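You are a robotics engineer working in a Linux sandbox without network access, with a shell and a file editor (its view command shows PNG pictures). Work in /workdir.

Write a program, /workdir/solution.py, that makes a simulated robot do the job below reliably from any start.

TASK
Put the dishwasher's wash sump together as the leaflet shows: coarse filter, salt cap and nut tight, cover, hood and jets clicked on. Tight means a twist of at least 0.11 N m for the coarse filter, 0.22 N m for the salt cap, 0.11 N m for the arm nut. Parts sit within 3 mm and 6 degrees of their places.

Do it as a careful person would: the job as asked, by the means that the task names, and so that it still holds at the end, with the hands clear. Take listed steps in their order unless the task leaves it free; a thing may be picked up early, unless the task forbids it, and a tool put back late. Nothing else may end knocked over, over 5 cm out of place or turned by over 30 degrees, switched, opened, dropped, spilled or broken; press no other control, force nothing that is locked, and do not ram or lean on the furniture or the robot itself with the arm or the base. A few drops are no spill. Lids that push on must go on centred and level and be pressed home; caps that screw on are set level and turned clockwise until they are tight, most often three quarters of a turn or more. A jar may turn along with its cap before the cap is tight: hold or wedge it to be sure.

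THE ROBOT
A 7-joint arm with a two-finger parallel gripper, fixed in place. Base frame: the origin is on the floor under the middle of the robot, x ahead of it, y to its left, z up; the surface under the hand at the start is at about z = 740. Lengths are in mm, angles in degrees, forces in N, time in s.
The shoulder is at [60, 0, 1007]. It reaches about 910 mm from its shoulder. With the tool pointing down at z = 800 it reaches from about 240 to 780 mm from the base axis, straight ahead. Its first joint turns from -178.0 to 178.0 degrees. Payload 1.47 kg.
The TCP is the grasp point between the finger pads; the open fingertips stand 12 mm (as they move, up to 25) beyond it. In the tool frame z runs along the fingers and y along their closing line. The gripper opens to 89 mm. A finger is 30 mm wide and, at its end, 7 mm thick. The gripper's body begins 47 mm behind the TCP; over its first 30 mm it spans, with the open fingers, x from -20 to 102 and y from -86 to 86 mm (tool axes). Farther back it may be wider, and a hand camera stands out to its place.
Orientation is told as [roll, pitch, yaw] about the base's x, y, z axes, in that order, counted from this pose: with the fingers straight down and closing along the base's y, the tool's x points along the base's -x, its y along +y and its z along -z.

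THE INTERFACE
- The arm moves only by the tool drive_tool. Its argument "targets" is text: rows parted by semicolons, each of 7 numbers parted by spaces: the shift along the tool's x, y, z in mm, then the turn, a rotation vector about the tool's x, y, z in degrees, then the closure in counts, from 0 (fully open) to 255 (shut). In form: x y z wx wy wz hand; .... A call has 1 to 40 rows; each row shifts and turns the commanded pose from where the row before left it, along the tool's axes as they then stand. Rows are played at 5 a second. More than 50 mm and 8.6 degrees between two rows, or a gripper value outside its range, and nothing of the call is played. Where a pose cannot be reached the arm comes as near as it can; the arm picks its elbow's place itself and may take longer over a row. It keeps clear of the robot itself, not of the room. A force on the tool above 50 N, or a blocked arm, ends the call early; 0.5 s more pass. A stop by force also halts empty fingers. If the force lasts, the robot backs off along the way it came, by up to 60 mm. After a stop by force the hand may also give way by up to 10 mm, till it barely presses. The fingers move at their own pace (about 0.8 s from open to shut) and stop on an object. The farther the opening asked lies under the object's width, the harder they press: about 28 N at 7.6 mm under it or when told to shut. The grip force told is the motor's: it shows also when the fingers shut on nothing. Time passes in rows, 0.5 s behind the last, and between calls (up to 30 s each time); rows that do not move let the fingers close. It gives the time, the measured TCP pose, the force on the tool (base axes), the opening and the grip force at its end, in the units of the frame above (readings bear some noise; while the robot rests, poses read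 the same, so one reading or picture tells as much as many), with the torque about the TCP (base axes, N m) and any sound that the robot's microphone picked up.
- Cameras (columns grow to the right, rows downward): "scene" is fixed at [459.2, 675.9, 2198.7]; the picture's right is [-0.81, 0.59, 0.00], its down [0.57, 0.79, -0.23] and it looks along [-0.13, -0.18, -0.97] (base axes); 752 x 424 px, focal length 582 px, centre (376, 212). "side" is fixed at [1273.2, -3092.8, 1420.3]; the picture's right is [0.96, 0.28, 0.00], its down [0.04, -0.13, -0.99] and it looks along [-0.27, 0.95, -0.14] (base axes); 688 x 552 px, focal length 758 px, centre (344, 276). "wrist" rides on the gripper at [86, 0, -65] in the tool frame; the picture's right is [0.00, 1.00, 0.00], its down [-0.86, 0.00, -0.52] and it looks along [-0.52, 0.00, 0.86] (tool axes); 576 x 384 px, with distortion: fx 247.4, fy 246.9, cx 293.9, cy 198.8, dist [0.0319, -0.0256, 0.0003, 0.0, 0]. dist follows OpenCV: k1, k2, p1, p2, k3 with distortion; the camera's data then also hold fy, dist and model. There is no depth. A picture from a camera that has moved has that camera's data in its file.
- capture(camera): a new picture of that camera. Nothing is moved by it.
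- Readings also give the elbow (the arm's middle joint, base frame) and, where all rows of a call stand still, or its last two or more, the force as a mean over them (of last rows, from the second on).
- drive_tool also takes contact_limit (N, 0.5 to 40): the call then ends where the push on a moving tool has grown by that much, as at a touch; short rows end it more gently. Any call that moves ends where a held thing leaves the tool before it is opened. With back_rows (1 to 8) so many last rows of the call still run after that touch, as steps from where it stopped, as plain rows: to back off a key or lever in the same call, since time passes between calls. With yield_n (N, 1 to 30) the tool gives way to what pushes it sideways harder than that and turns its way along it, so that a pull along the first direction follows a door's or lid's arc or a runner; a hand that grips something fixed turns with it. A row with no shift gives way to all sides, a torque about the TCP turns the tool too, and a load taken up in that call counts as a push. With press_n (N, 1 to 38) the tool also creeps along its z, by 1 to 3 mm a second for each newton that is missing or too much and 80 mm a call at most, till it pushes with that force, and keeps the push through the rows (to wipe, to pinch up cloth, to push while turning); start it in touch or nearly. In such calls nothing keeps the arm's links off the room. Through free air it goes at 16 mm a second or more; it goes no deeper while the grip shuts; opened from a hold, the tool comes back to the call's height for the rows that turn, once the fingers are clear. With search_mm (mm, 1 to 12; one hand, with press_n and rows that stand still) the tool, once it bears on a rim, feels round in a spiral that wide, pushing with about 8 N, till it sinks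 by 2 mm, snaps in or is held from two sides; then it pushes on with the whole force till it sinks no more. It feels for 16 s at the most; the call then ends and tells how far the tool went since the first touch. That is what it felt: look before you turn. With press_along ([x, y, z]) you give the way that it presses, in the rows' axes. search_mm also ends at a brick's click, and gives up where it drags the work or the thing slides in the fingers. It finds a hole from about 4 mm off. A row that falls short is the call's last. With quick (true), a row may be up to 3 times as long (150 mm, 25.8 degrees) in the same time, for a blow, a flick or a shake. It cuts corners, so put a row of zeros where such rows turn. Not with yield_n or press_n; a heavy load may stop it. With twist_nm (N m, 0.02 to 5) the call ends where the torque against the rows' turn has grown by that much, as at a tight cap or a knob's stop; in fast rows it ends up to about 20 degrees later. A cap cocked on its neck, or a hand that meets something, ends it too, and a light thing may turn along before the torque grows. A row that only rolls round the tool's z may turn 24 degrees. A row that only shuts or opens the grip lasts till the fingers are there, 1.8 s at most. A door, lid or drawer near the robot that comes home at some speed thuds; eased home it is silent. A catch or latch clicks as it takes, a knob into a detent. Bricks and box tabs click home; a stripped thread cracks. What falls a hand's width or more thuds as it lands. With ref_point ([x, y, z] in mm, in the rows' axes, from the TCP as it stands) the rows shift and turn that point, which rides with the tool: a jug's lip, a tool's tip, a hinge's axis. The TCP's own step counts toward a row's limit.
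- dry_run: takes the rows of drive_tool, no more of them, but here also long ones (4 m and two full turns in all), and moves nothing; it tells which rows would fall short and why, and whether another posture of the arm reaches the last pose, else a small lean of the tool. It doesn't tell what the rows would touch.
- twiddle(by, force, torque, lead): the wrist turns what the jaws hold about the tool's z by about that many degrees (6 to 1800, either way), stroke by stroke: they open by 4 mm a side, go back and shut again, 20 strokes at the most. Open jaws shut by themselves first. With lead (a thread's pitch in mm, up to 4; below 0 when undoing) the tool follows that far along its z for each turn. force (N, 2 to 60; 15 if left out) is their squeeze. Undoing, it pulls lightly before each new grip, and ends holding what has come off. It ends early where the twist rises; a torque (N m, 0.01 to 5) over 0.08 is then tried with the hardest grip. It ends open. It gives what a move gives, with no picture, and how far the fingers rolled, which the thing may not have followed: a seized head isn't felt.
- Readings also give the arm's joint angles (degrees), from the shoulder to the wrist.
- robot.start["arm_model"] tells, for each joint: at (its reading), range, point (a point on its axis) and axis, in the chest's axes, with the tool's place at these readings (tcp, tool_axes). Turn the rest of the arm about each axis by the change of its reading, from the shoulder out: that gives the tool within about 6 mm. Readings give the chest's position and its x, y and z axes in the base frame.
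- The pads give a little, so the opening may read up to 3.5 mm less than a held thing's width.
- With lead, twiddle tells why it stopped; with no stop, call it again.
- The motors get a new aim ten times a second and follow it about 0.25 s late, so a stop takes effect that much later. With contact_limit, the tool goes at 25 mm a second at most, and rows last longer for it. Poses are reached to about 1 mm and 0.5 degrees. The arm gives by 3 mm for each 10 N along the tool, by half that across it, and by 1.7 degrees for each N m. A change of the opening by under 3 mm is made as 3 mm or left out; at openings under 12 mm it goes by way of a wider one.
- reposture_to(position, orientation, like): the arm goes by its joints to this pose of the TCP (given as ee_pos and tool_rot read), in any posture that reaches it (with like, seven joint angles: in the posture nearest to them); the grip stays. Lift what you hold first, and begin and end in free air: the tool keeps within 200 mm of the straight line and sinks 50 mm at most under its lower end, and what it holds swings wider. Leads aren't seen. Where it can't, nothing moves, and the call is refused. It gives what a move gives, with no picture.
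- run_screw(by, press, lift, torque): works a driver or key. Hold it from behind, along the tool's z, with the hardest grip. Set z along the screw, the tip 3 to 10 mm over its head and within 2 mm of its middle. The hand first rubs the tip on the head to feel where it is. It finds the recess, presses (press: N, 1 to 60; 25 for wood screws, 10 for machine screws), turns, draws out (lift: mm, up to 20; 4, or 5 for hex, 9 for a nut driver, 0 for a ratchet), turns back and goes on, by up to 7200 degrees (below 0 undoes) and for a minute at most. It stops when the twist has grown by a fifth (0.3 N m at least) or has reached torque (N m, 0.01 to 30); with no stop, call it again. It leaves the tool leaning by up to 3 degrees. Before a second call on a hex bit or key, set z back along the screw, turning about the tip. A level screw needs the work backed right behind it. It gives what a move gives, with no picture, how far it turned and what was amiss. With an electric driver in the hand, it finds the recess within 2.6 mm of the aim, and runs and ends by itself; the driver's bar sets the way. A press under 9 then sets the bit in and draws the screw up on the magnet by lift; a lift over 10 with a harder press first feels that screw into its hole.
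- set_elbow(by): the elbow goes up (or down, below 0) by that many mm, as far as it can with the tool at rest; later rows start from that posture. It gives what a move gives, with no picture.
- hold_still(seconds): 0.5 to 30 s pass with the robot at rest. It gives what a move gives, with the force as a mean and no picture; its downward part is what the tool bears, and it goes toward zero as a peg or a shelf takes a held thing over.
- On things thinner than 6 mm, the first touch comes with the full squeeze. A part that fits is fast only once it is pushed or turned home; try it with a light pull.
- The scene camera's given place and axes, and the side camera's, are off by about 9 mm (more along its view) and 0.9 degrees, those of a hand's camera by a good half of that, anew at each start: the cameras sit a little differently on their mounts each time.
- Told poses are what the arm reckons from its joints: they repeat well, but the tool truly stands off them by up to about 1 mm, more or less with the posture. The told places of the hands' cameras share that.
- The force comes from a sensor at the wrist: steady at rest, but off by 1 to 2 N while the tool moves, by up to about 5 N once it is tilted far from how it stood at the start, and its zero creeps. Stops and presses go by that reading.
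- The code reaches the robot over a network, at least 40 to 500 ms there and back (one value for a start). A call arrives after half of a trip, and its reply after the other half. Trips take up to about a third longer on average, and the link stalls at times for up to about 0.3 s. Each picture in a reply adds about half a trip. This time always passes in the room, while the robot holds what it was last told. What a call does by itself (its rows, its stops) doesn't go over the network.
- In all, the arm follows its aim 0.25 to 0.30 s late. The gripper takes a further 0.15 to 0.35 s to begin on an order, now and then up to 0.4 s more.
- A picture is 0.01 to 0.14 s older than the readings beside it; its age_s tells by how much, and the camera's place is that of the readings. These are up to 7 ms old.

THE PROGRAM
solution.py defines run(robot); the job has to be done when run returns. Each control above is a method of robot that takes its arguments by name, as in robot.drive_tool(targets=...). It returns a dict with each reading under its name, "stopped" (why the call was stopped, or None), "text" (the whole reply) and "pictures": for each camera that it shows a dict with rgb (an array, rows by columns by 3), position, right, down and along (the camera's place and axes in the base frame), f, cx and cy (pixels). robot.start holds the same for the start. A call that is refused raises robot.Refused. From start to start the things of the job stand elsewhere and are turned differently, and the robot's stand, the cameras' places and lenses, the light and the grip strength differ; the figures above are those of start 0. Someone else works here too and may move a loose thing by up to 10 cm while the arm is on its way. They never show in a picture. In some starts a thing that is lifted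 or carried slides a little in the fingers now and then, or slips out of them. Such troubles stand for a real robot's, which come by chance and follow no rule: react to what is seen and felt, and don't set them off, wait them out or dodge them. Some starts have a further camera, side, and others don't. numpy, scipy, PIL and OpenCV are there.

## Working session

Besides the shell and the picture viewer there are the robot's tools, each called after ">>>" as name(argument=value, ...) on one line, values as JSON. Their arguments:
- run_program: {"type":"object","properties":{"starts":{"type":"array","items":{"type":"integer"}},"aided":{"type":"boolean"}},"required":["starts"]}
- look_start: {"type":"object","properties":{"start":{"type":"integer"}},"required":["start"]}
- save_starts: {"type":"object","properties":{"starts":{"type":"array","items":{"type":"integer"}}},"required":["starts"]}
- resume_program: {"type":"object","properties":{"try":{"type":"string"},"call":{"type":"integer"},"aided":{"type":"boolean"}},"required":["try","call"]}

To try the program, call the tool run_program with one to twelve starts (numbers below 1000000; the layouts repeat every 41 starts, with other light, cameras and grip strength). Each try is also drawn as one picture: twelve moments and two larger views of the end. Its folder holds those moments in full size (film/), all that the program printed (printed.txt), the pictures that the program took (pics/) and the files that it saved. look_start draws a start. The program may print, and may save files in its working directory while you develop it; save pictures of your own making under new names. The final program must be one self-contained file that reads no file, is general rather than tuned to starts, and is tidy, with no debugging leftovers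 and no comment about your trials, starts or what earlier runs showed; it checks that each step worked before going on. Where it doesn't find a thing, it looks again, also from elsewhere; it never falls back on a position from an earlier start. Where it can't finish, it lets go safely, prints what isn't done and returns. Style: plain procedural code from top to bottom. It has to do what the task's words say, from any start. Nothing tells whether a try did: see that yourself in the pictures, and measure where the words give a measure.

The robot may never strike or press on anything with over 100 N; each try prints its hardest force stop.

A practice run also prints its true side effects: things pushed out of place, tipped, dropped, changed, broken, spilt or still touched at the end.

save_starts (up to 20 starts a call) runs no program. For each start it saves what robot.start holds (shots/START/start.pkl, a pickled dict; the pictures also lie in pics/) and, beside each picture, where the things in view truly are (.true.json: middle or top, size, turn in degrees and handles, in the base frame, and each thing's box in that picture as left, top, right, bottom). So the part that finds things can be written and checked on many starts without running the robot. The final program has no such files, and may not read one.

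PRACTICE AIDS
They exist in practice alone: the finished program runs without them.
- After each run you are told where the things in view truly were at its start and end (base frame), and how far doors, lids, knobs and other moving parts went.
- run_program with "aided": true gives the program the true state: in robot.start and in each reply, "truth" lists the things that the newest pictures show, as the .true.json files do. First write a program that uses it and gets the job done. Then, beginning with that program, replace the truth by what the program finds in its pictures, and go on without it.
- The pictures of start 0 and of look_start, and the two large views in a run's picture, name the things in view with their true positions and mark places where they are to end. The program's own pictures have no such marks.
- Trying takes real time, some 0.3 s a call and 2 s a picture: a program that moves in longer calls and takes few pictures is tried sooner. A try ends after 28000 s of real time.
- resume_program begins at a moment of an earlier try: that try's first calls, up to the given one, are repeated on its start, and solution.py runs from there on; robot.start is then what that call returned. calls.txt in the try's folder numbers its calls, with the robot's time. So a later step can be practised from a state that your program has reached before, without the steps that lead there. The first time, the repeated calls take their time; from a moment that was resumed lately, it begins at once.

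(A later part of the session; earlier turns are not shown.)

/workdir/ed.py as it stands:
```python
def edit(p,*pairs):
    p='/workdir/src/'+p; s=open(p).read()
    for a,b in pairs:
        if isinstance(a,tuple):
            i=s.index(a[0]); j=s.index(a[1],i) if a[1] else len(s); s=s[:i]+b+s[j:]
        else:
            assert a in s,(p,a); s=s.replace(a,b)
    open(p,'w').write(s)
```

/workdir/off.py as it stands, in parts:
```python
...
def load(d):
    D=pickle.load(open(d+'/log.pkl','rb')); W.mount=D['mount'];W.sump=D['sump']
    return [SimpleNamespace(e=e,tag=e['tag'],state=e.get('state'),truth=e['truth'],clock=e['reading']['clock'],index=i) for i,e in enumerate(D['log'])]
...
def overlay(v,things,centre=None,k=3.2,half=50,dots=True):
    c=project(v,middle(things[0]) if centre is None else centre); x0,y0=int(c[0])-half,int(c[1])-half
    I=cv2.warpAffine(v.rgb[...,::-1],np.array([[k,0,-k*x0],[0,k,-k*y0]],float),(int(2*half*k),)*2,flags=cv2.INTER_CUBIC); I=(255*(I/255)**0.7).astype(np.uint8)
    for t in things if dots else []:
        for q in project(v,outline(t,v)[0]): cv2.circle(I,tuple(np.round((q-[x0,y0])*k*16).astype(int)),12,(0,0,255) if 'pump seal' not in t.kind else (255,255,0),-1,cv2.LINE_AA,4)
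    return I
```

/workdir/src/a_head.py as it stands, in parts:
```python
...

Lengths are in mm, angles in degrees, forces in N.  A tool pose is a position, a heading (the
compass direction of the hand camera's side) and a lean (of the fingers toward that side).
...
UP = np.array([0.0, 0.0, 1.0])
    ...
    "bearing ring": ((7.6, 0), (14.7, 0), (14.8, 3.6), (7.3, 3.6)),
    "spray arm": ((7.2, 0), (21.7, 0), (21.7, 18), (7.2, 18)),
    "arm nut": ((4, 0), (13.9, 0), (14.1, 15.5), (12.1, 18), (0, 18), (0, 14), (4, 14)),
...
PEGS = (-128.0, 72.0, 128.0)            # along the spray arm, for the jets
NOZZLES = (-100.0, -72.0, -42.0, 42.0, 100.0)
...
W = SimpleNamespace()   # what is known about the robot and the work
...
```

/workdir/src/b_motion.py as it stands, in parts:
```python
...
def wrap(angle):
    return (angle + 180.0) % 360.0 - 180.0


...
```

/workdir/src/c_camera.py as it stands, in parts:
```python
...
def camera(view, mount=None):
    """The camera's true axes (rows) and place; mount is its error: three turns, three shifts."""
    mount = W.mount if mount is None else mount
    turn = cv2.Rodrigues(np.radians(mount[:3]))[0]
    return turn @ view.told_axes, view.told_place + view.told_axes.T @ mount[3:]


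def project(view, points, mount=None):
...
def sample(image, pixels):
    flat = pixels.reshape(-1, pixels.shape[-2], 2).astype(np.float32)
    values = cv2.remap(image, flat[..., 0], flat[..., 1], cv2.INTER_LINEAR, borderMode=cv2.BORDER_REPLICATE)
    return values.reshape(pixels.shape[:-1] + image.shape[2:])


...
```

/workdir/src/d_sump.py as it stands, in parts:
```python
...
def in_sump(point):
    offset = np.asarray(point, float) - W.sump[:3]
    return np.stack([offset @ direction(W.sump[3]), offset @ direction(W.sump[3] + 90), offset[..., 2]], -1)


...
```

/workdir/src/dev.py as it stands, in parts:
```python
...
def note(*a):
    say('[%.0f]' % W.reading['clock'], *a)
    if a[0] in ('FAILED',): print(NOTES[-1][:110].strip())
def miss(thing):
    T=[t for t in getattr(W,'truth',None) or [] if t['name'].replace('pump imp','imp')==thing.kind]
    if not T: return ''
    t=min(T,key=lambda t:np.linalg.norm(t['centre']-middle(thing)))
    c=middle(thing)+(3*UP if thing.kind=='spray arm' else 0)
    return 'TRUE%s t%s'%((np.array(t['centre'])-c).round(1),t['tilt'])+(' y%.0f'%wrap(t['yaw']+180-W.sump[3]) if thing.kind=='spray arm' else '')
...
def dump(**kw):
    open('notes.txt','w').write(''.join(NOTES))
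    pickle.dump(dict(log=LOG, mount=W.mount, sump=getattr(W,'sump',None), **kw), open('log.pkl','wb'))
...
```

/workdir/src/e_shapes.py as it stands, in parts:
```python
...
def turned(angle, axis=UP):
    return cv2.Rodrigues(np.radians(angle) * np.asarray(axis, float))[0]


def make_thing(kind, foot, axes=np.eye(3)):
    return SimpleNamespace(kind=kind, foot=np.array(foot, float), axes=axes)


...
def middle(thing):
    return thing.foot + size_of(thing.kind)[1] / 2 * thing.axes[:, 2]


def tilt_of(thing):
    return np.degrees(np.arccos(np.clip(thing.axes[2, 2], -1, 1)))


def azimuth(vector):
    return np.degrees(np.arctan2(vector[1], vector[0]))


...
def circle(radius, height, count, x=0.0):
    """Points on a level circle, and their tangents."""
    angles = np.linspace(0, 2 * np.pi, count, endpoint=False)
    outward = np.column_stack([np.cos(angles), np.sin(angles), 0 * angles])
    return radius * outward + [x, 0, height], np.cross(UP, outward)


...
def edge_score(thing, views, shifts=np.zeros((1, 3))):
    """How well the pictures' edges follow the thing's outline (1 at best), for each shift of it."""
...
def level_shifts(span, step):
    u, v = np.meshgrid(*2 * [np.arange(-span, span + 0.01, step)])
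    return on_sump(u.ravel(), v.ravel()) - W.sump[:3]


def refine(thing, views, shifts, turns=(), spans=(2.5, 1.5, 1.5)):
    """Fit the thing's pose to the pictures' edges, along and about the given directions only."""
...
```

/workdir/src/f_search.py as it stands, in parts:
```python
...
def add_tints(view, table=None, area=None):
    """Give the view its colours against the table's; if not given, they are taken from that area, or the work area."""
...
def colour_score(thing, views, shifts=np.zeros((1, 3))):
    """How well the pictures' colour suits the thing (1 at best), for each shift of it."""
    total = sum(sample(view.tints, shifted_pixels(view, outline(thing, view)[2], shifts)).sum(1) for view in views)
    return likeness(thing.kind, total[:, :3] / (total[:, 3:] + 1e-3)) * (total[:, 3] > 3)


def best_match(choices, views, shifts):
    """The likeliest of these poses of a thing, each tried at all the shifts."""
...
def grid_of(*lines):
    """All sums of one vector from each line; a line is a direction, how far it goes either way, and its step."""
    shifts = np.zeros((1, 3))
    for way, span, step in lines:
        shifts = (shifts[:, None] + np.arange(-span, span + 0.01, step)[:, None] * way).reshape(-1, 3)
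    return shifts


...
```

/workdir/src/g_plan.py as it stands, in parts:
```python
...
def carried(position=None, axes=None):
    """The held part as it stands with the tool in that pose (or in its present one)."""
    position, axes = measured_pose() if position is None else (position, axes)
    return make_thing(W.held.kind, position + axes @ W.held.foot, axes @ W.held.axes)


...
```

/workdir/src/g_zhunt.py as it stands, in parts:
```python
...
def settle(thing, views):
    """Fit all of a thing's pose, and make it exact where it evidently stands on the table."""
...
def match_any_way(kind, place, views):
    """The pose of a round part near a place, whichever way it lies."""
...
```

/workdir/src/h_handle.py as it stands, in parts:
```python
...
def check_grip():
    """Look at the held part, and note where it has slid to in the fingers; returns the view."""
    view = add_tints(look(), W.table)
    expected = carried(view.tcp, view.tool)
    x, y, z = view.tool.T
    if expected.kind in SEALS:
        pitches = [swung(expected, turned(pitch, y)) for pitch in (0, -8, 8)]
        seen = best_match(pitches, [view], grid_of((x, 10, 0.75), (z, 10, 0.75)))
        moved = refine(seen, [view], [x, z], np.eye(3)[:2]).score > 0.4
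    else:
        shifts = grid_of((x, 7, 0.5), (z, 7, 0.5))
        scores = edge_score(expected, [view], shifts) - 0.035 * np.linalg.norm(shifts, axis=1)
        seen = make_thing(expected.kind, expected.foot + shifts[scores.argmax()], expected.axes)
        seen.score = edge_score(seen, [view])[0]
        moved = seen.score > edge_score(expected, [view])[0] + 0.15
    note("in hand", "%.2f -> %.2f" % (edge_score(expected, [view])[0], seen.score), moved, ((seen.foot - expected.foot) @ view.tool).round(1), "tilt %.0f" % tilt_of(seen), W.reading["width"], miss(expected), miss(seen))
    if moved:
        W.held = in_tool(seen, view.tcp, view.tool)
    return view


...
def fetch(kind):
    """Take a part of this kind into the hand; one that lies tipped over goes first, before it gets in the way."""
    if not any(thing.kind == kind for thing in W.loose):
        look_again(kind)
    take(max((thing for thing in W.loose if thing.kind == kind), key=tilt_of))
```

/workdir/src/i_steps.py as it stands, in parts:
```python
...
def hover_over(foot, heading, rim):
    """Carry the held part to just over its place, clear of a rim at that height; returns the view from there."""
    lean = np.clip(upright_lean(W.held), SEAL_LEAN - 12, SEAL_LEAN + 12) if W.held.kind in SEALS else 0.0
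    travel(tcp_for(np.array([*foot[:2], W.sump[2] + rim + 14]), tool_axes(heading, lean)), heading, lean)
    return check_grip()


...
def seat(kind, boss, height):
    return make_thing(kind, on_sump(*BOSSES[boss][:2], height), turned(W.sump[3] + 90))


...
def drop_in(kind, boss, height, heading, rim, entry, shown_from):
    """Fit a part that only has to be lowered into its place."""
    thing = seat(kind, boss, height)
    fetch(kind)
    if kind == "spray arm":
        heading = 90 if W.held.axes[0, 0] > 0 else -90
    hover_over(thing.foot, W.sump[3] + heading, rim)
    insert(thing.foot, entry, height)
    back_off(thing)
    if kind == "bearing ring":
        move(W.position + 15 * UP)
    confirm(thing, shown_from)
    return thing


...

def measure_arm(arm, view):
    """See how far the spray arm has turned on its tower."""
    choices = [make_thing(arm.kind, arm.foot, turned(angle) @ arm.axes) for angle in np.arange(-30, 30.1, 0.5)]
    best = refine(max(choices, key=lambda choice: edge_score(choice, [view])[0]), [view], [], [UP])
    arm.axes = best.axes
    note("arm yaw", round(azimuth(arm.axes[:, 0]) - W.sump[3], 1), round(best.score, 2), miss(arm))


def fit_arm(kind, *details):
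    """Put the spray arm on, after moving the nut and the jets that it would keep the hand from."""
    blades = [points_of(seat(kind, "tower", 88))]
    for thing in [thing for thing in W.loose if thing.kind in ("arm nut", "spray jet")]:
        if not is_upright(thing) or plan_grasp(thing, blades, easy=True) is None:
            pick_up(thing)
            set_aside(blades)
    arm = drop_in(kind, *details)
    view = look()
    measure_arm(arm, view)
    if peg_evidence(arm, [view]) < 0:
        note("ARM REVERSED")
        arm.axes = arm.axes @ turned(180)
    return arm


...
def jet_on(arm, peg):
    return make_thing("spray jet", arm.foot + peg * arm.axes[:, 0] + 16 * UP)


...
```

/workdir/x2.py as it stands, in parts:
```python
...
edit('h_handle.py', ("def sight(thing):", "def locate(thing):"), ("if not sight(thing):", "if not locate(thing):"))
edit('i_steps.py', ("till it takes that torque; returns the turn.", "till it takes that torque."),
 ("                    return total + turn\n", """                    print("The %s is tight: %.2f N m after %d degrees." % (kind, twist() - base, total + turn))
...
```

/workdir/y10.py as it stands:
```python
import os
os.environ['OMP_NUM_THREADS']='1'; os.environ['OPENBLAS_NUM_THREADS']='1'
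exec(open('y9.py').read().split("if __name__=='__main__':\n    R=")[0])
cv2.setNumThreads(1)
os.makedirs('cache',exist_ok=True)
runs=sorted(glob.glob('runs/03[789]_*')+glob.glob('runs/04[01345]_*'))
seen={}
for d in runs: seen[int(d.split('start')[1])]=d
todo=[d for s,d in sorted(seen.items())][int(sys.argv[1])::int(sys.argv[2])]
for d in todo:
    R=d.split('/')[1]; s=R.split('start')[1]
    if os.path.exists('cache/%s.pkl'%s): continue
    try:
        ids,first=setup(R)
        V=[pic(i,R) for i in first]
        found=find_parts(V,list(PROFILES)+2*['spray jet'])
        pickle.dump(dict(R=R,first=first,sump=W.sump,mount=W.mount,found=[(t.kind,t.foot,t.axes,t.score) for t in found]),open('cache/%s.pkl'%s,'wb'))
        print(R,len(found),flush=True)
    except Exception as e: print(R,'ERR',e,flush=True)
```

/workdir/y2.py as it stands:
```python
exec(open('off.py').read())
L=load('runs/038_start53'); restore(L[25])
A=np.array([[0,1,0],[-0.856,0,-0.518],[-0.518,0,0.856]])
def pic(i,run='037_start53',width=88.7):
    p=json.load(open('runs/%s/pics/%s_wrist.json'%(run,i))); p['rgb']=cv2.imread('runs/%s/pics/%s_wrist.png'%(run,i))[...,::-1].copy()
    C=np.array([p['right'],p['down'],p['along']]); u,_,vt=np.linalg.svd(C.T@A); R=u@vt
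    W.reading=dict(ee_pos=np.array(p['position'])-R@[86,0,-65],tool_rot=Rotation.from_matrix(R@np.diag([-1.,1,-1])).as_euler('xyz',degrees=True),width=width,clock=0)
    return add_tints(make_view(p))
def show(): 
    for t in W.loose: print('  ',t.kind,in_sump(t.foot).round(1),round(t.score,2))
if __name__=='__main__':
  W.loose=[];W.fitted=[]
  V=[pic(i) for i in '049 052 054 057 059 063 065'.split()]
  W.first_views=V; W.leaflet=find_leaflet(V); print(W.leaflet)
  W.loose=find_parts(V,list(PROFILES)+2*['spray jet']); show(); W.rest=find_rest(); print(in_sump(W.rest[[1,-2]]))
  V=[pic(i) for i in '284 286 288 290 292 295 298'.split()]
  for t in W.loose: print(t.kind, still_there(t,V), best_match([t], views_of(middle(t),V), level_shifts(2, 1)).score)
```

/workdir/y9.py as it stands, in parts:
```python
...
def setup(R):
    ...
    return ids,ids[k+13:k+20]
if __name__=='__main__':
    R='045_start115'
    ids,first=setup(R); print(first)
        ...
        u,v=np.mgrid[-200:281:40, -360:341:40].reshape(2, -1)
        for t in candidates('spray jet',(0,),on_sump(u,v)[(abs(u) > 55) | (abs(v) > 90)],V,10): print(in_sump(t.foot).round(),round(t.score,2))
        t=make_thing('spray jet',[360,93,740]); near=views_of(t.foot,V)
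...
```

View /workdir/m.png

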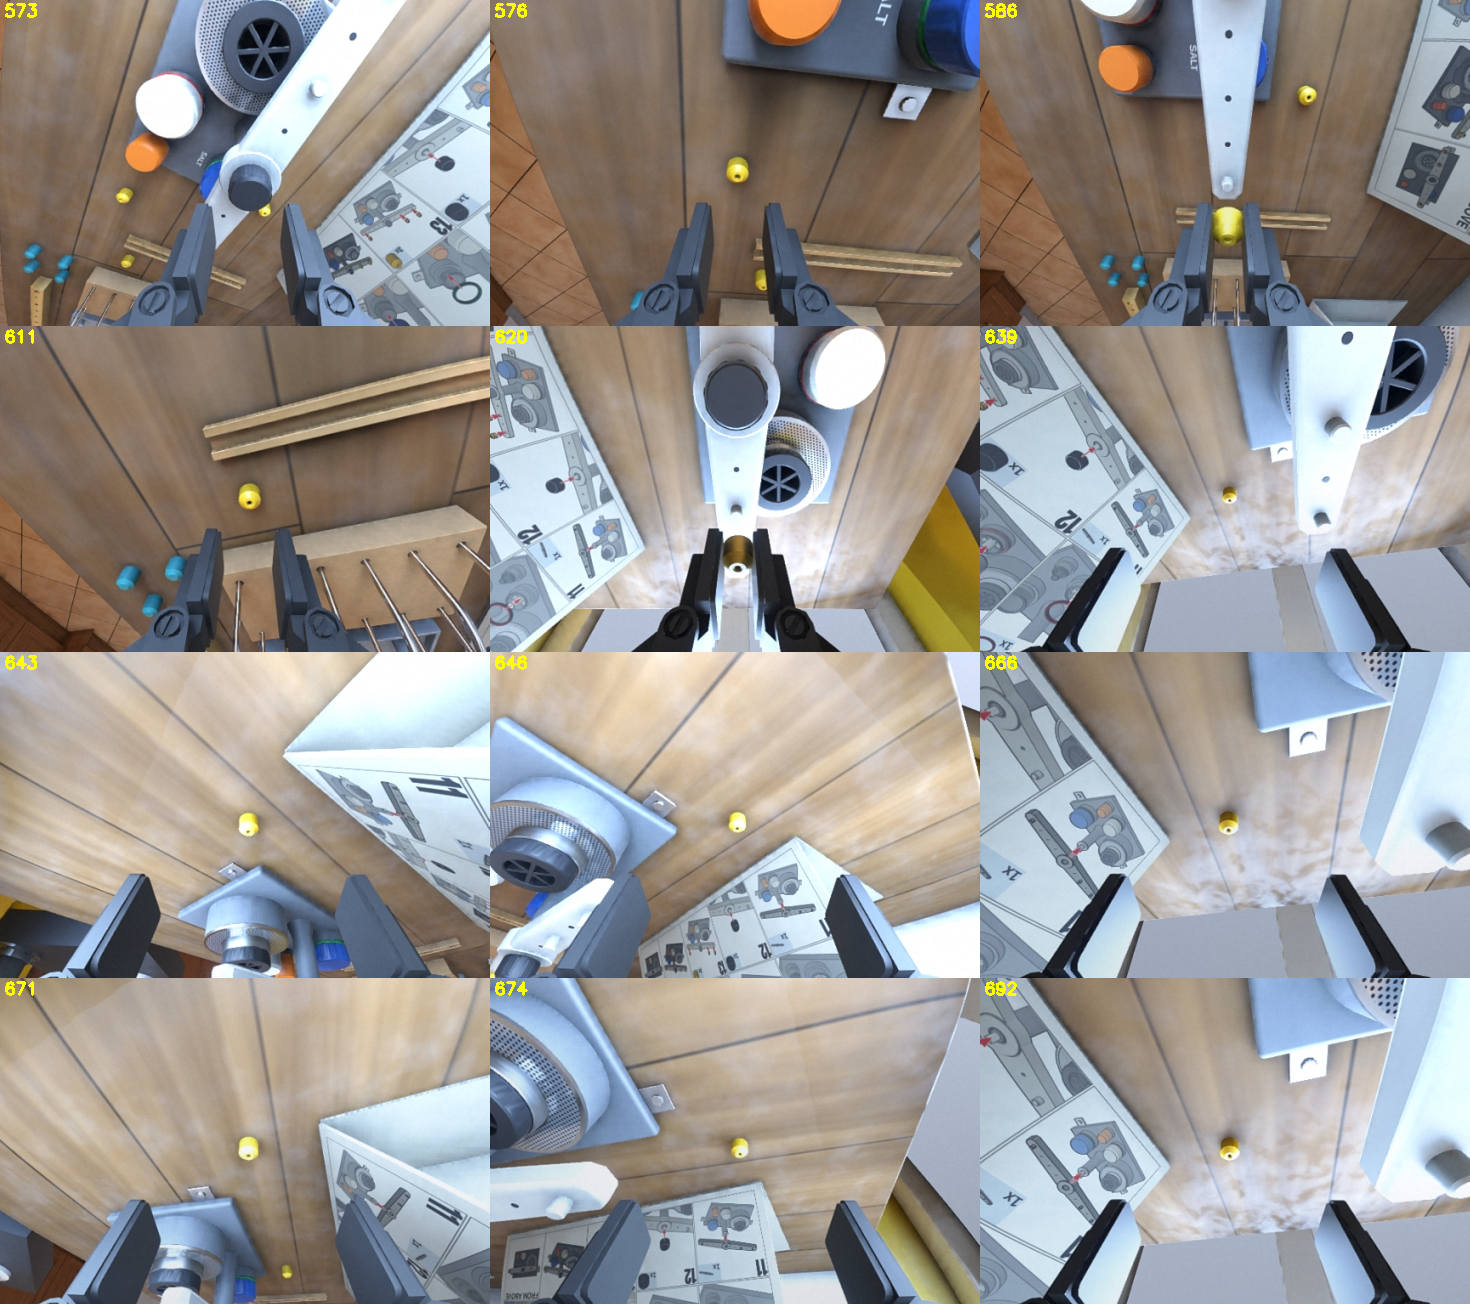

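View /workdir/v/m2.png

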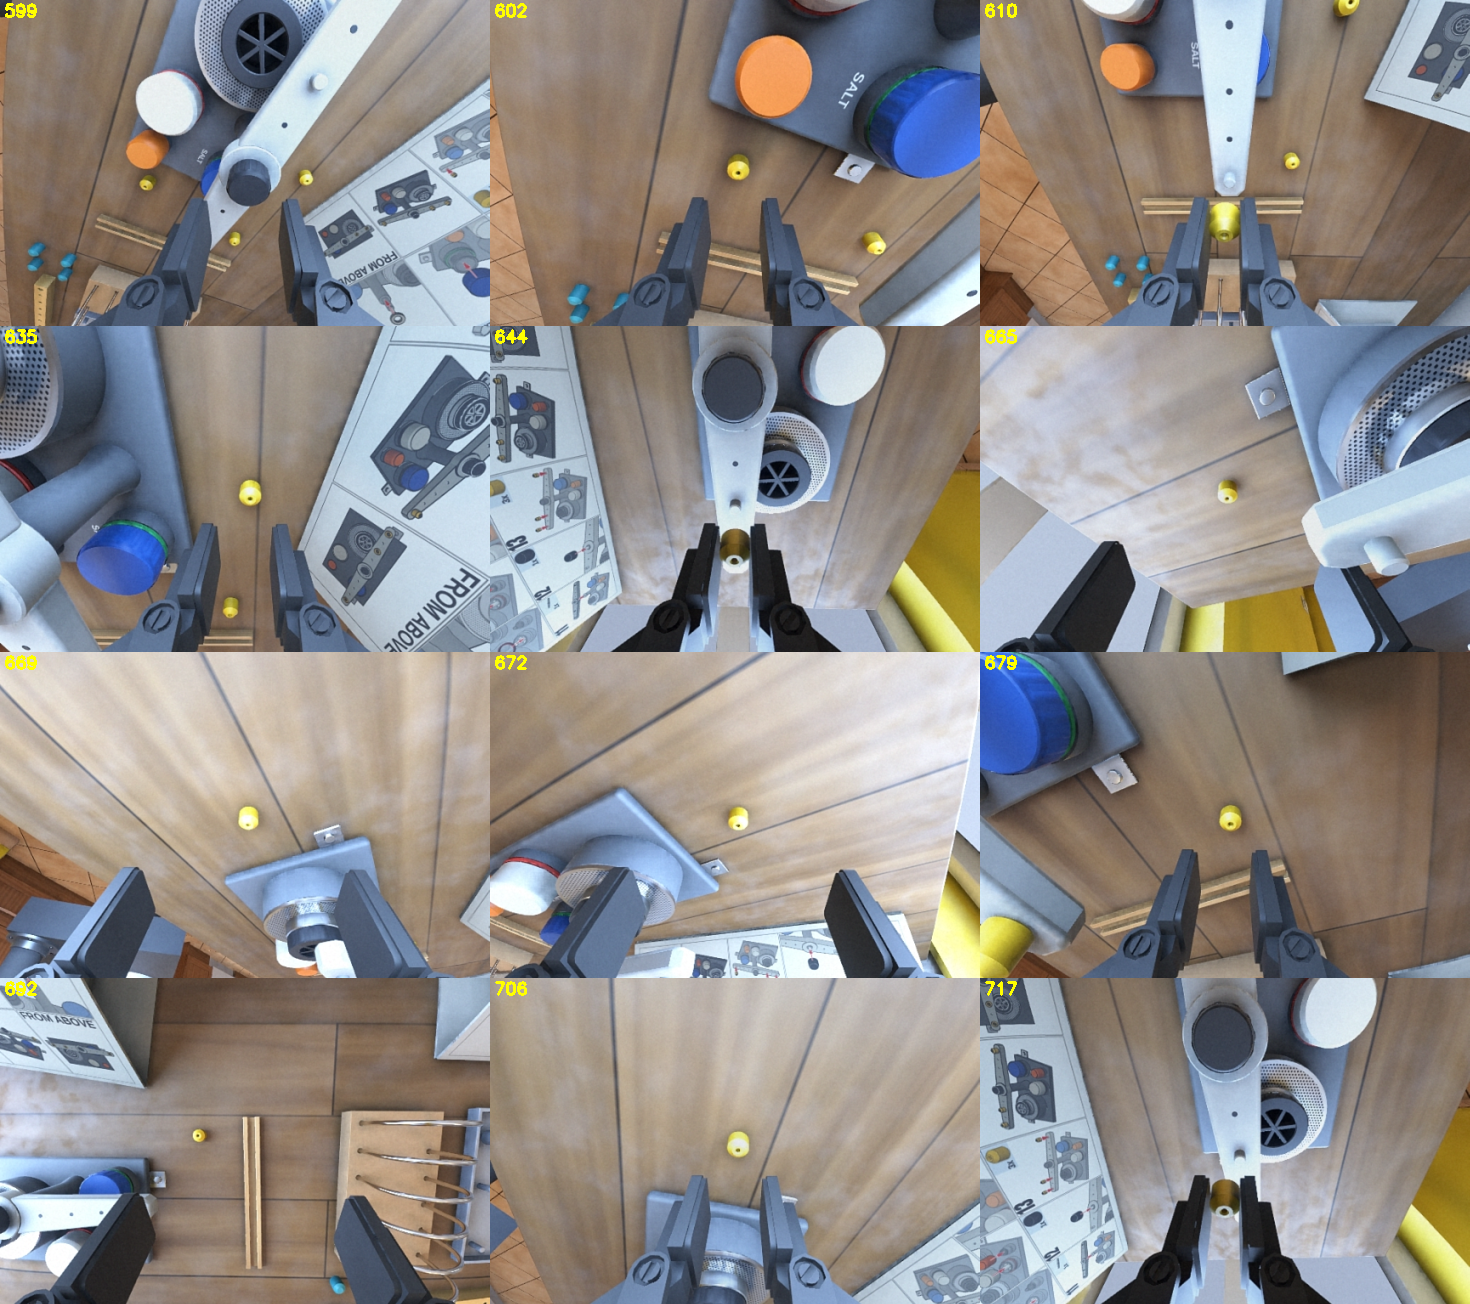

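```bash
cd /workdir; cat c?.log | grep -c start; cat > y11.py <<'E'
exec(open('y9.py').read().split("if __name__=='__main__':\n    R=")[0])
import os
def prep(R):
    f='cache/m_%s.pkl'%R
    if not os.path.exists(f):
        setup(R); pickle.dump((W.sump,W.mount),open(f,'wb'))
    W.sump,W.mount=pickle.load(open(f,'rb')); W.loose=[];W.fitted=[];W.blocked=[];W.rails=None;W.held=None
def grip(R,i):
    view=pic(i,R,15.9); W.held=make_thing('spray jet',[0,0,29.3],np.diag([-1.,1,-1]))
    expected=carried(view.tcp,view.tool); x,y,z=view.tool.T
    shifts = grid_of((x, 7, 0.5), (z, 7, 0.5))
    raw=edge_score(expected, [view], shifts); scores = raw - 0.035 * np.linalg.norm(shifts, axis=1)
    seen = make_thing(expected.kind, expected.foot + shifts[scores.argmax()], expected.axes)
    e=edge_score(expected,[view])[0]
    print(R,i,'%.2f -> %.2f'%(e,raw[scores.argmax()]),(shifts[scores.argmax()]@view.tool).round(1), 'raw best',(shifts[raw.argmax()]@view.tool).round(1),raw.max().round(2), in_sump(expected.foot).round(1))
    arm=seat('spray arm','tower',88); measure_arm(arm,view); print('   ',NOTES[-1].strip())
    return overlay(view,[expected,arm],centre=expected.foot,k=4,half=45)
if __name__=='__main__':
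    ims=[]
    for R,I in (('045_start116',('586','620','1211','1237')),('045_start117',('610','644','717','747'))):
        prep(R)
        for i in I: ims.append(grip(R,i))
    cv2.imwrite('m.png',np.vstack([np.hstack(ims[:4]),np.hstack(ims[4:])]))
E
timeout 560 python y11.py
```

```text
12
0.7159722222222222 [383.77842986 326.83663887 739.99862851  45.18459296] [ 0.08305588 -0.0956517   0.34058211  0.67352966 -1.68482143  8.0450912 ]
045_start116 586 0.25 -> 0.31 [-0.5  0.  -1. ] raw best [-5.   0.   4.5] 0.33 [  36.6 -145.2  138.5]
    [0] arm yaw 90.3 0.35
045_start116 620 -0.07 -> 0.51 [-1.  0. -1.] raw best [-5.5  0.   3. ] 0.53 [ 33.4  55.  136.9]
    [0] arm yaw 81.8 0.27
045_start116 1211 0.05 -> 0.58 [-1.   0.  -0.5] raw best [-4.  0.  2.] 0.59 [ 43.1  53.8 138. ]
    [0] arm yaw 84.8 0.34
045_start116 1237 0.24 -> 0.65 [-1.   0.  -0.5] raw best [-1.5  0.   0. ] 0.65 [ 33.  109.6 137.5]
    [0] arm yaw 90.4 0.25
0.7027777777777777 [311.94822053 467.66448552 739.9958378   45.03980641] [-0.53627585  0.79292899  0.44428466  4.15134439  3.30616311  9.11999866]
045_start117 610 -0.06 -> 0.33 [-1. -0. -2.] raw best [ 0.  0. -3.] 0.34 [  34.3 -143.9  136.9]
    [0] arm yaw 90.4 0.19
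045_start117 644 0.01 -> 0.61 [-1.5 -0.  -0.5] raw best [-4.5 -0.   2.5] 0.65 [ 33.5  54.3 138.6]
    [0] arm yaw 85.7 0.27
045_start117 717 0.29 -> 0.60 [-0.5 -0.  -0.5] raw best [-4.5 -0.   3. ] 0.61 [ 38.4  55.1 138.4]
    [0] arm yaw 91.9 0.29
045_start117 747 0.40 -> 0.55 [-0.5  0.  -0.5] raw best [-2.  0.  1.] 0.56 [ 32.  112.2 136.7]
    [0] arm yaw 89.7 0.26
```

View /workdir/m.png

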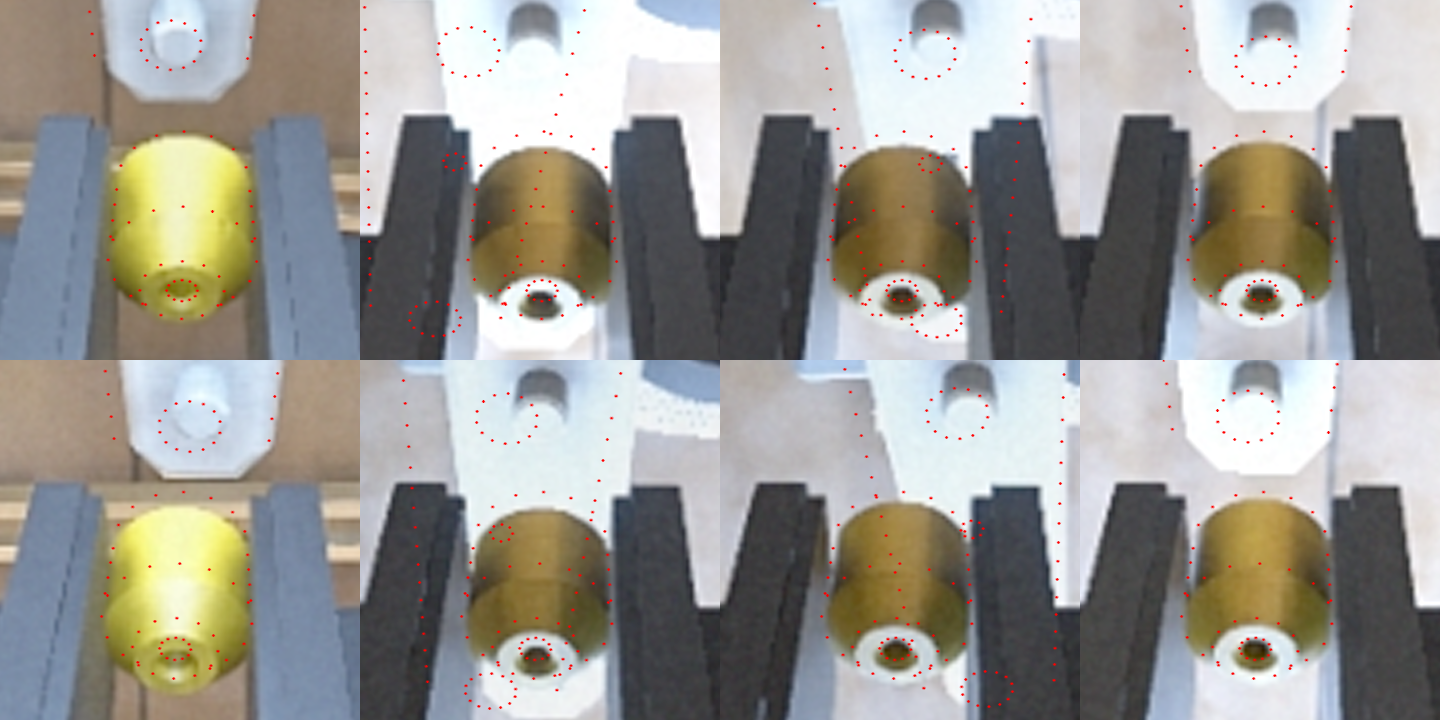

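```bash
cd /workdir; cat c?.log | grep -c start; ps aux | grep y10 | head -5; cat c?.log | grep start | tr '\n' ';'
```

```text
16
agent    13977  0.0  0.0   7696  3260 ?        S    11:44   0:00 timeout 570 python y10.py 0 3
agent    13979  0.0  0.0   7696  3236 ?        S    11:44   0:00 timeout 570 python y10.py 1 3
agent    13982  0.0  0.0   7696  3272 ?        S    11:44   0:00 timeout 570 python y10.py 2 3
044_start0 16;044_start4 10;043_start10 16;040_start17 16;043_start21 16;040_start27 16;040_start1 16;043_start6 16;044_start12 16;040_start18 16;043_start22 16;044_start3 16;044_start7 16;044_start14 16;044_start20 16;043_start24 16;
```

```bash
cd /workdir; pkill -f y10.py; sleep 1; for k in 0 1; do (timeout 2400 nice python y10.py $k 2 > c$k.log 2>&1 &) ; done; head -12 runs/044_start4/notes.txt | cut -c1-250
```

```text
[7] sump score (0.46734777, array([ 358.,  426.,  740., -138.]))
[50] sump score (0.33668846, array([494., 102., 740.,  26.]))
[57] sump score (0.79887265, array([314., 404., 740.,  46.]))
[118] sump [313.31 397.86 740.    45.1 ] mount [ 0.3  -0.27 -0.18  0.83  3.02  7.24] agreement 0.7350694444444444
[151] leaflet (177.5, 41.0, -2.0) [('impeller', [-41.0, 176.0, 0.0], 0.44)] 16
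[151] pick fine filter [114. 131.   0.] tilt 0 heading 2 lean 0 cost 0 width 47
[182] sight fine filter 0.72 TRUE[ 0.3 -0.9  0.2] t0
[199] in hand 0.60 -> 0.69 False [ 1. -0.  0.] tilt 0 47.5 TRUE[-0.3 -0.6  0.7] t0 TRUE[ 0.6 -0.9  0.7] t0
[202] DROPPED [ -3.  50. 112.]
[205] LOST the fine filter slipped out of the fingers
[243] rails [  25.8 -265.8    0. ] 11.9 0.5
[243] missing ['fine filter'] {'fine filter'}
```

```bash
cd /workdir; cat > y12.py <<'E'
exec(open('y9.py').read().split("if __name__=='__main__':\n    R=")[0])
import os
cv2.setNumThreads(1)
def hovers(R):
    out=[]
    for f in sorted(glob.glob('runs/%s/pics/*_wrist.json'%R),key=lambda f:int(f.split('/')[-1][:-11])):
        p=json.load(open(f)); C=np.array([p['right'],p['down'],p['along']]); u,_,vt=np.linalg.svd(C.T@A); Rm=u@vt
        tcp=in_sump(np.array(p['position'])-Rm@[86,0,-65]); r=np.hypot(tcp[0]-33.8,tcp[1]+16.8)
        if Rm[2,2]<-0.999 and 160<tcp[2]<172 and (abs(r-72)<6 or abs(r-128)<6) and abs(tcp[0]-33.8)<40: out.append((f.split('/')[-1][:-11],r,tcp))
    return out
def nozzle_score(arm, view):
    centres = arm.foot + np.array(NOZZLES)[:, None] * arm.axes[:, 0] + 16 * arm.axes[:, 2]
    pixels = project(view, centres[:, None] + np.r_[circle(0.7, 0, 4)[0], circle(3.4, 0, 10)[0]])
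    tone = sample(view.tone, pixels).mean(2)
    depth = tone[:, 4:].min(1) - tone[:, :4].mean(1)
    return np.clip(depth / 3, 0, 1) * sample(view.clear, pixels).min(1)
if __name__=='__main__':
  jobs=[]
  for f in glob.glob('cache/*.pkl'):
    D=pickle.load(open(f,'rb'))
    if isinstance(D,dict): jobs.append((D['R'],D['sump'],D['mount']))
    else: jobs.append((f[8:-4],*D))
  done=set()
  for R,W.sump,W.mount in sorted(jobs,key=lambda j:j[0]):
    if R in done or (len(sys.argv)>1 and not any(a in R for a in sys.argv[1:])): continue
    done.add(R)
    H=hovers(R); first=None
    for i,r,tcp in H:
        view=pic(i,R,15.9); side=np.sign(tcp[1]+16.8)
        if first is None: first=-side
        arm=seat('spray arm','tower',88); arm.axes=turned(W.sump[3]+90*first)
        angles=np.arange(-30,30.1,0.5); C=[make_thing(arm.kind,arm.foot,turned(a)@arm.axes) for a in angles]
        E=np.array([edge_score(c,[view])[0] for c in C]); N=np.array([nozzle_score(c,view) for c in C]); T=E+0.3*N.sum(1)
        k=T.argmax(); far=abs(angles-angles[k])>2
        e=refine(copy.deepcopy(C[E.argmax()]),[view],[],[UP]) if (copy:=__import__('copy')) else 0
        t=refine(copy.deepcopy(C[k]),[view],[],[UP])
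        y=lambda a: wrap(azimuth(a.axes[:,0])-W.sump[3]-90*first)
        print(R,i,'r%.0f'%r,'old %.1f (%.2f)'%(y(e),E.max()),'dots %.1f'%angles[N.sum(1).argmax()],'new %.1f %.1f (%.2f vs %.2f)'%(angles[k],y(t),T[k],T[far].max()),N[k].round(1),'<<<' if abs(y(e)-y(t))>0.5 else '')
E
timeout 560 python y12.py
```

```text
040_start1 207 r127 old 0.8 (0.36) dots 0.0 new 0.5 0.8 (1.26 vs 0.13) [1. 1. 1. 0. 0.] 
040_start1 245 r73 old -0.6 (0.30) dots -1.0 new -1.0 -0.6 (0.60 vs 0.55) [0. 0. 0. 1. 0.] 
040_start1 275 r128 old 0.8 (0.29) dots 0.0 new 0.5 0.8 (0.89 vs 0.11) [0. 0. 0. 1. 1.] 
040_start17 257 r128 old -0.3 (0.32) dots -1.0 new -0.5 -0.3 (1.22 vs 0.11) [1. 1. 1. 0. 0.] 
040_start17 291 r72 old -0.9 (0.28) dots -1.5 new -1.0 -0.9 (0.58 vs 0.51) [0. 0. 0. 1. 0.] 
040_start17 325 r128 old -0.3 (0.27) dots -0.5 new 0.0 -0.3 (0.87 vs 0.11) [0. 0. 0. 1. 1.] 
040_start18 248 r128 old 0.2 (0.41) dots 0.5 new 0.5 0.2 (1.31 vs 0.19) [1. 1. 1. 0. 0.] 
040_start18 283 r73 old -1.2 (0.26) dots -1.5 new -0.5 -1.2 (0.56 vs 0.23) [0. 0. 0. 1. 0.] 
040_start18 313 r129 old -0.4 (0.41) dots -0.5 new 0.0 -0.4 (1.01 vs 0.22) [0. 0. 0. 1. 1.] 
040_start27 270 r128 old -0.1 (0.36) dots -1.0 new -0.5 -0.1 (1.26 vs 0.25) [1. 1. 1. 0. 0.] 
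040_start27 304 r72 old -1.3 (0.29) dots -1.5 new -1.5 -1.3 (0.59 vs 0.57) [0. 0. 0. 1. 0.] 
040_start27 336 r127 old 0.3 (0.27) dots -0.5 new 0.0 0.3 (0.87 vs 0.12) [0. 0. 0. 1. 1.] 
041_start30 543 r127 old 1.4 (0.35) dots 0.5 new 1.0 1.4 (1.25 vs 0.11) [1. 1. 1. 0. 0.] 
041_start30 577 r73 old 1.4 (0.32) dots -1.5 new 1.0 1.4 (0.62 vs 0.54) [0. 0. 0. 1. 0.] 
041_start30 604 r128 old -0.2 (0.25) dots -1.0 new -0.5 -0.2 (0.85 vs 0.28) [0. 0. 0. 1. 1.] 
041_start31 569 r128 old 0.0 (0.35) dots 0.0 new 0.5 0.0 (1.25 vs 0.09) [1. 1. 1. 0. 0.] 
041_start31 601 r73 old -6.8 (0.26) dots -1.0 new -1.0 -0.9 (0.55 vs 0.54) [0. 0. 0. 1. 0.] <<<
041_start31 625 r72 old -6.3 (0.31) dots -1.5 new -1.0 -1.2 (0.60 vs 0.54) [0. 0. 0. 1. 0.] <<<
041_start31 660 r72 old 0.3 (0.32) dots -0.5 new 0.0 0.3 (0.62 vs 0.60) [0. 0. 0. 1. 0.] 
041_start31 690 r128 old -1.0 (0.30) dots -1.0 new -1.0 -1.0 (0.90 vs 0.13) [0. 0. 0. 1. 1.] 
045_start116 586 r128 old 0.3 (0.37) dots 0.5 new 0.5 0.3 (1.27 vs 0.12) [1. 1. 1. 0. 0.] 
045_start116 620 r72 old -8.2 (0.27) dots -2.5 new -2.5 -2.6 (0.56 vs 0.56) [0. 0. 0. 1. 0.] <<<
045_start116 1211 r71 old -5.2 (0.35) dots -5.5 new -5.0 -5.2 (0.65 vs 0.59) [0. 0. 0. 1. 0.] 
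045_start116 1237 r126 old 0.4 (0.25) dots 0.5 new 0.5 0.4 (0.85 vs 0.11) [0. 0. 0. 1. 1.] 
045_start117 610 r127 old 0.4 (0.22) dots 1.0 new 1.0 0.4 (1.12 vs 0.22) [1. 1. 1. 0. 0.] 
045_start117 644 r71 old -4.3 (0.27) dots -2.0 new -2.0 -1.9 (0.56 vs 0.53) [0. 0. 0. 1. 0.] <<<
045_start117 717 r72 old 1.9 (0.30) dots 2.5 new 2.5 2.1 (0.59 vs 0.42) [0. 0. 0. 1. 0.] 
045_start117 747 r129 old -0.3 (0.26) dots -0.5 new -0.5 -0.3 (0.86 vs 0.15) [0. 0. 0. 1. 1.] 
```

```bash
cd /workdir; python - <<'E'
from ed import edit
edit('i_steps.py',
(('def measure_arm','def fit_arm'),'''def nozzles_shown(arm, view):
    """How many of the spray arm's nozzles show as dark dots."""
    centres = arm.foot + np.array(NOZZLES)[:, None] * arm.axes[:, 0] + 16 * arm.axes[:, 2]
    pixels = project(view, centres[:, None] + np.r_[circle(0.7, 0, 4)[0], circle(3.4, 0, 10)[0]])
    tone = sample(view.tone, pixels).mean(2)
    depth = tone[:, 4:].min(1) - tone[:, :4].mean(1)
    return np.clip(depth / 3, 0, 1) @ sample(view.clear, pixels).min(1)


def measure_arm(arm, view):
    """See how far the spray arm has turned on its tower."""
    choices = [make_thing(arm.kind, arm.foot, turned(angle) @ arm.axes) for angle in np.arange(-30, 30.1, 0.5)]
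    best = max(choices, key=lambda choice: edge_score(choice, [view])[0] + 0.3 * nozzles_shown(choice, view))
    arm.axes = refine(best, [view], [], [UP]).axes
    note("arm yaw", round(azimuth(arm.axes[:, 0]) - W.sump[3], 1), round(best.score, 2), round(nozzles_shown(best, view), 1), miss(arm))


'''),
('''    fetch(kind)
    for _ in range(3):
        measure_arm(arm, hover_over(jet_on(arm, peg).foot, azimuth(-peg * arm.axes[:, 0]), 125))
''','''    tip = np.sign(peg) * max(PEGS)      # from over it, the whole blade is in view
    fetch(kind)
    for _ in range(3):
        measure_arm(arm, hover_over(jet_on(arm, tip).foot, azimuth(-peg * arm.axes[:, 0]), 125))
'''))
E
cat > y13.py <<'E'
exec(open('y11.py').read().split("if __name__=='__main__':\n    ims")[0])
cv2.setNumThreads(1)
R='045_start116'; prep(R)
ids=sorted((f.split('/')[-1][:-10] for f in glob.glob('runs/%s/pics/*_wrist.png'%R)),key=int)
W.table=np.median([pic(i,R).table for i in ids[15:22]],axis=0); print(W.table)
def tri(V):
    A_=np.zeros((3,3));b=np.zeros(3)
    for v in V:
        ax,pl=camera(v); d=ax[2]; M=np.eye(3)-np.outer(d,d); A_+=M; b+=M@pl
    return np.linalg.solve(A_,b)
ims=[]
for S in ('639 643 646','666 671 674','692 697 700','719 724 727','747 752 755','773 776 779','797 800 803'):
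    V=[add_tints(pic(i,R),W.table) for i in S.split()]; p=tri(V); p[2]=748
    t=match_any_way('spray jet',p,V)
    up=settle(best_match([make_thing('spray jet',[*p[:2],740])],V,level_shifts(10,0.5)),V)
    u0=refine(best_match([make_thing('spray jet',[*p[:2],740])],V,level_shifts(10,0.5)),V,np.eye(3)[:2]); u0.score*=colour_score(u0,V)[0]**0.1
    print(S,in_sump(middle(t)).round(1),'tilt %.0f score %.2f'%(tilt_of(t),t.score),'| up',in_sump(middle(up)).round(1),'%.0f %.2f'%(tilt_of(up),up.score),'| fixed %.2f'%u0.score,NOTES[-1].strip())
    if len(ims)<12: ims+=[overlay(v,[t],k=7,half=20) for v in V]
cv2.imwrite('m.png',np.vstack([np.hstack(ims[:6]),np.hstack(ims[6:])]))
E
timeout 560 python y13.py
```

```text
[ 4.8466396   0.14468645 -0.00874813]
639 643 646 [109.6 164.7   8. ] tilt 87 score 0.42 | up [109.6 164.8   8. ] 0 0.55 | fixed 0.55 [0]   flip 0.42 0.31
666 671 674 [109.9 180.1   8.4] tilt 85 score 0.43 | up [109.9 180.3   8. ] 0 0.60 | fixed 0.60 [0]   flip 0.43 0.32
692 697 700 [109.4 180.3   8.3] tilt 86 score 0.41 | up [109.3 180.6   8. ] 0 0.60 | fixed 0.60 [0]   flip 0.41 0.34
719 724 727 [109.3 180.4   8.6] tilt 83 score 0.43 | up [109.3 180.5   8. ] 0 0.61 | fixed 0.61 [0]   flip 0.43 0.33
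747 752 755 [108.9 180.7   7.9] tilt 89 score 0.45 | up [108.9 181.    8. ] 0 0.59 | fixed 0.59 [0]   flip 0.45 0.36
773 776 779 [ 93.9 195.    8. ] tilt 88 score 0.44 | up [ 93.9 195.1   8. ] 0 0.61 | fixed 0.61 [0]   flip 0.44 0.36
797 800 803 [ 94.7 194.2   8. ] tilt 88 score 0.47 | up [ 94.8 194.4   8. ] 0 0.58 | fixed 0.58 [0]   flip 0.47 0.29
```

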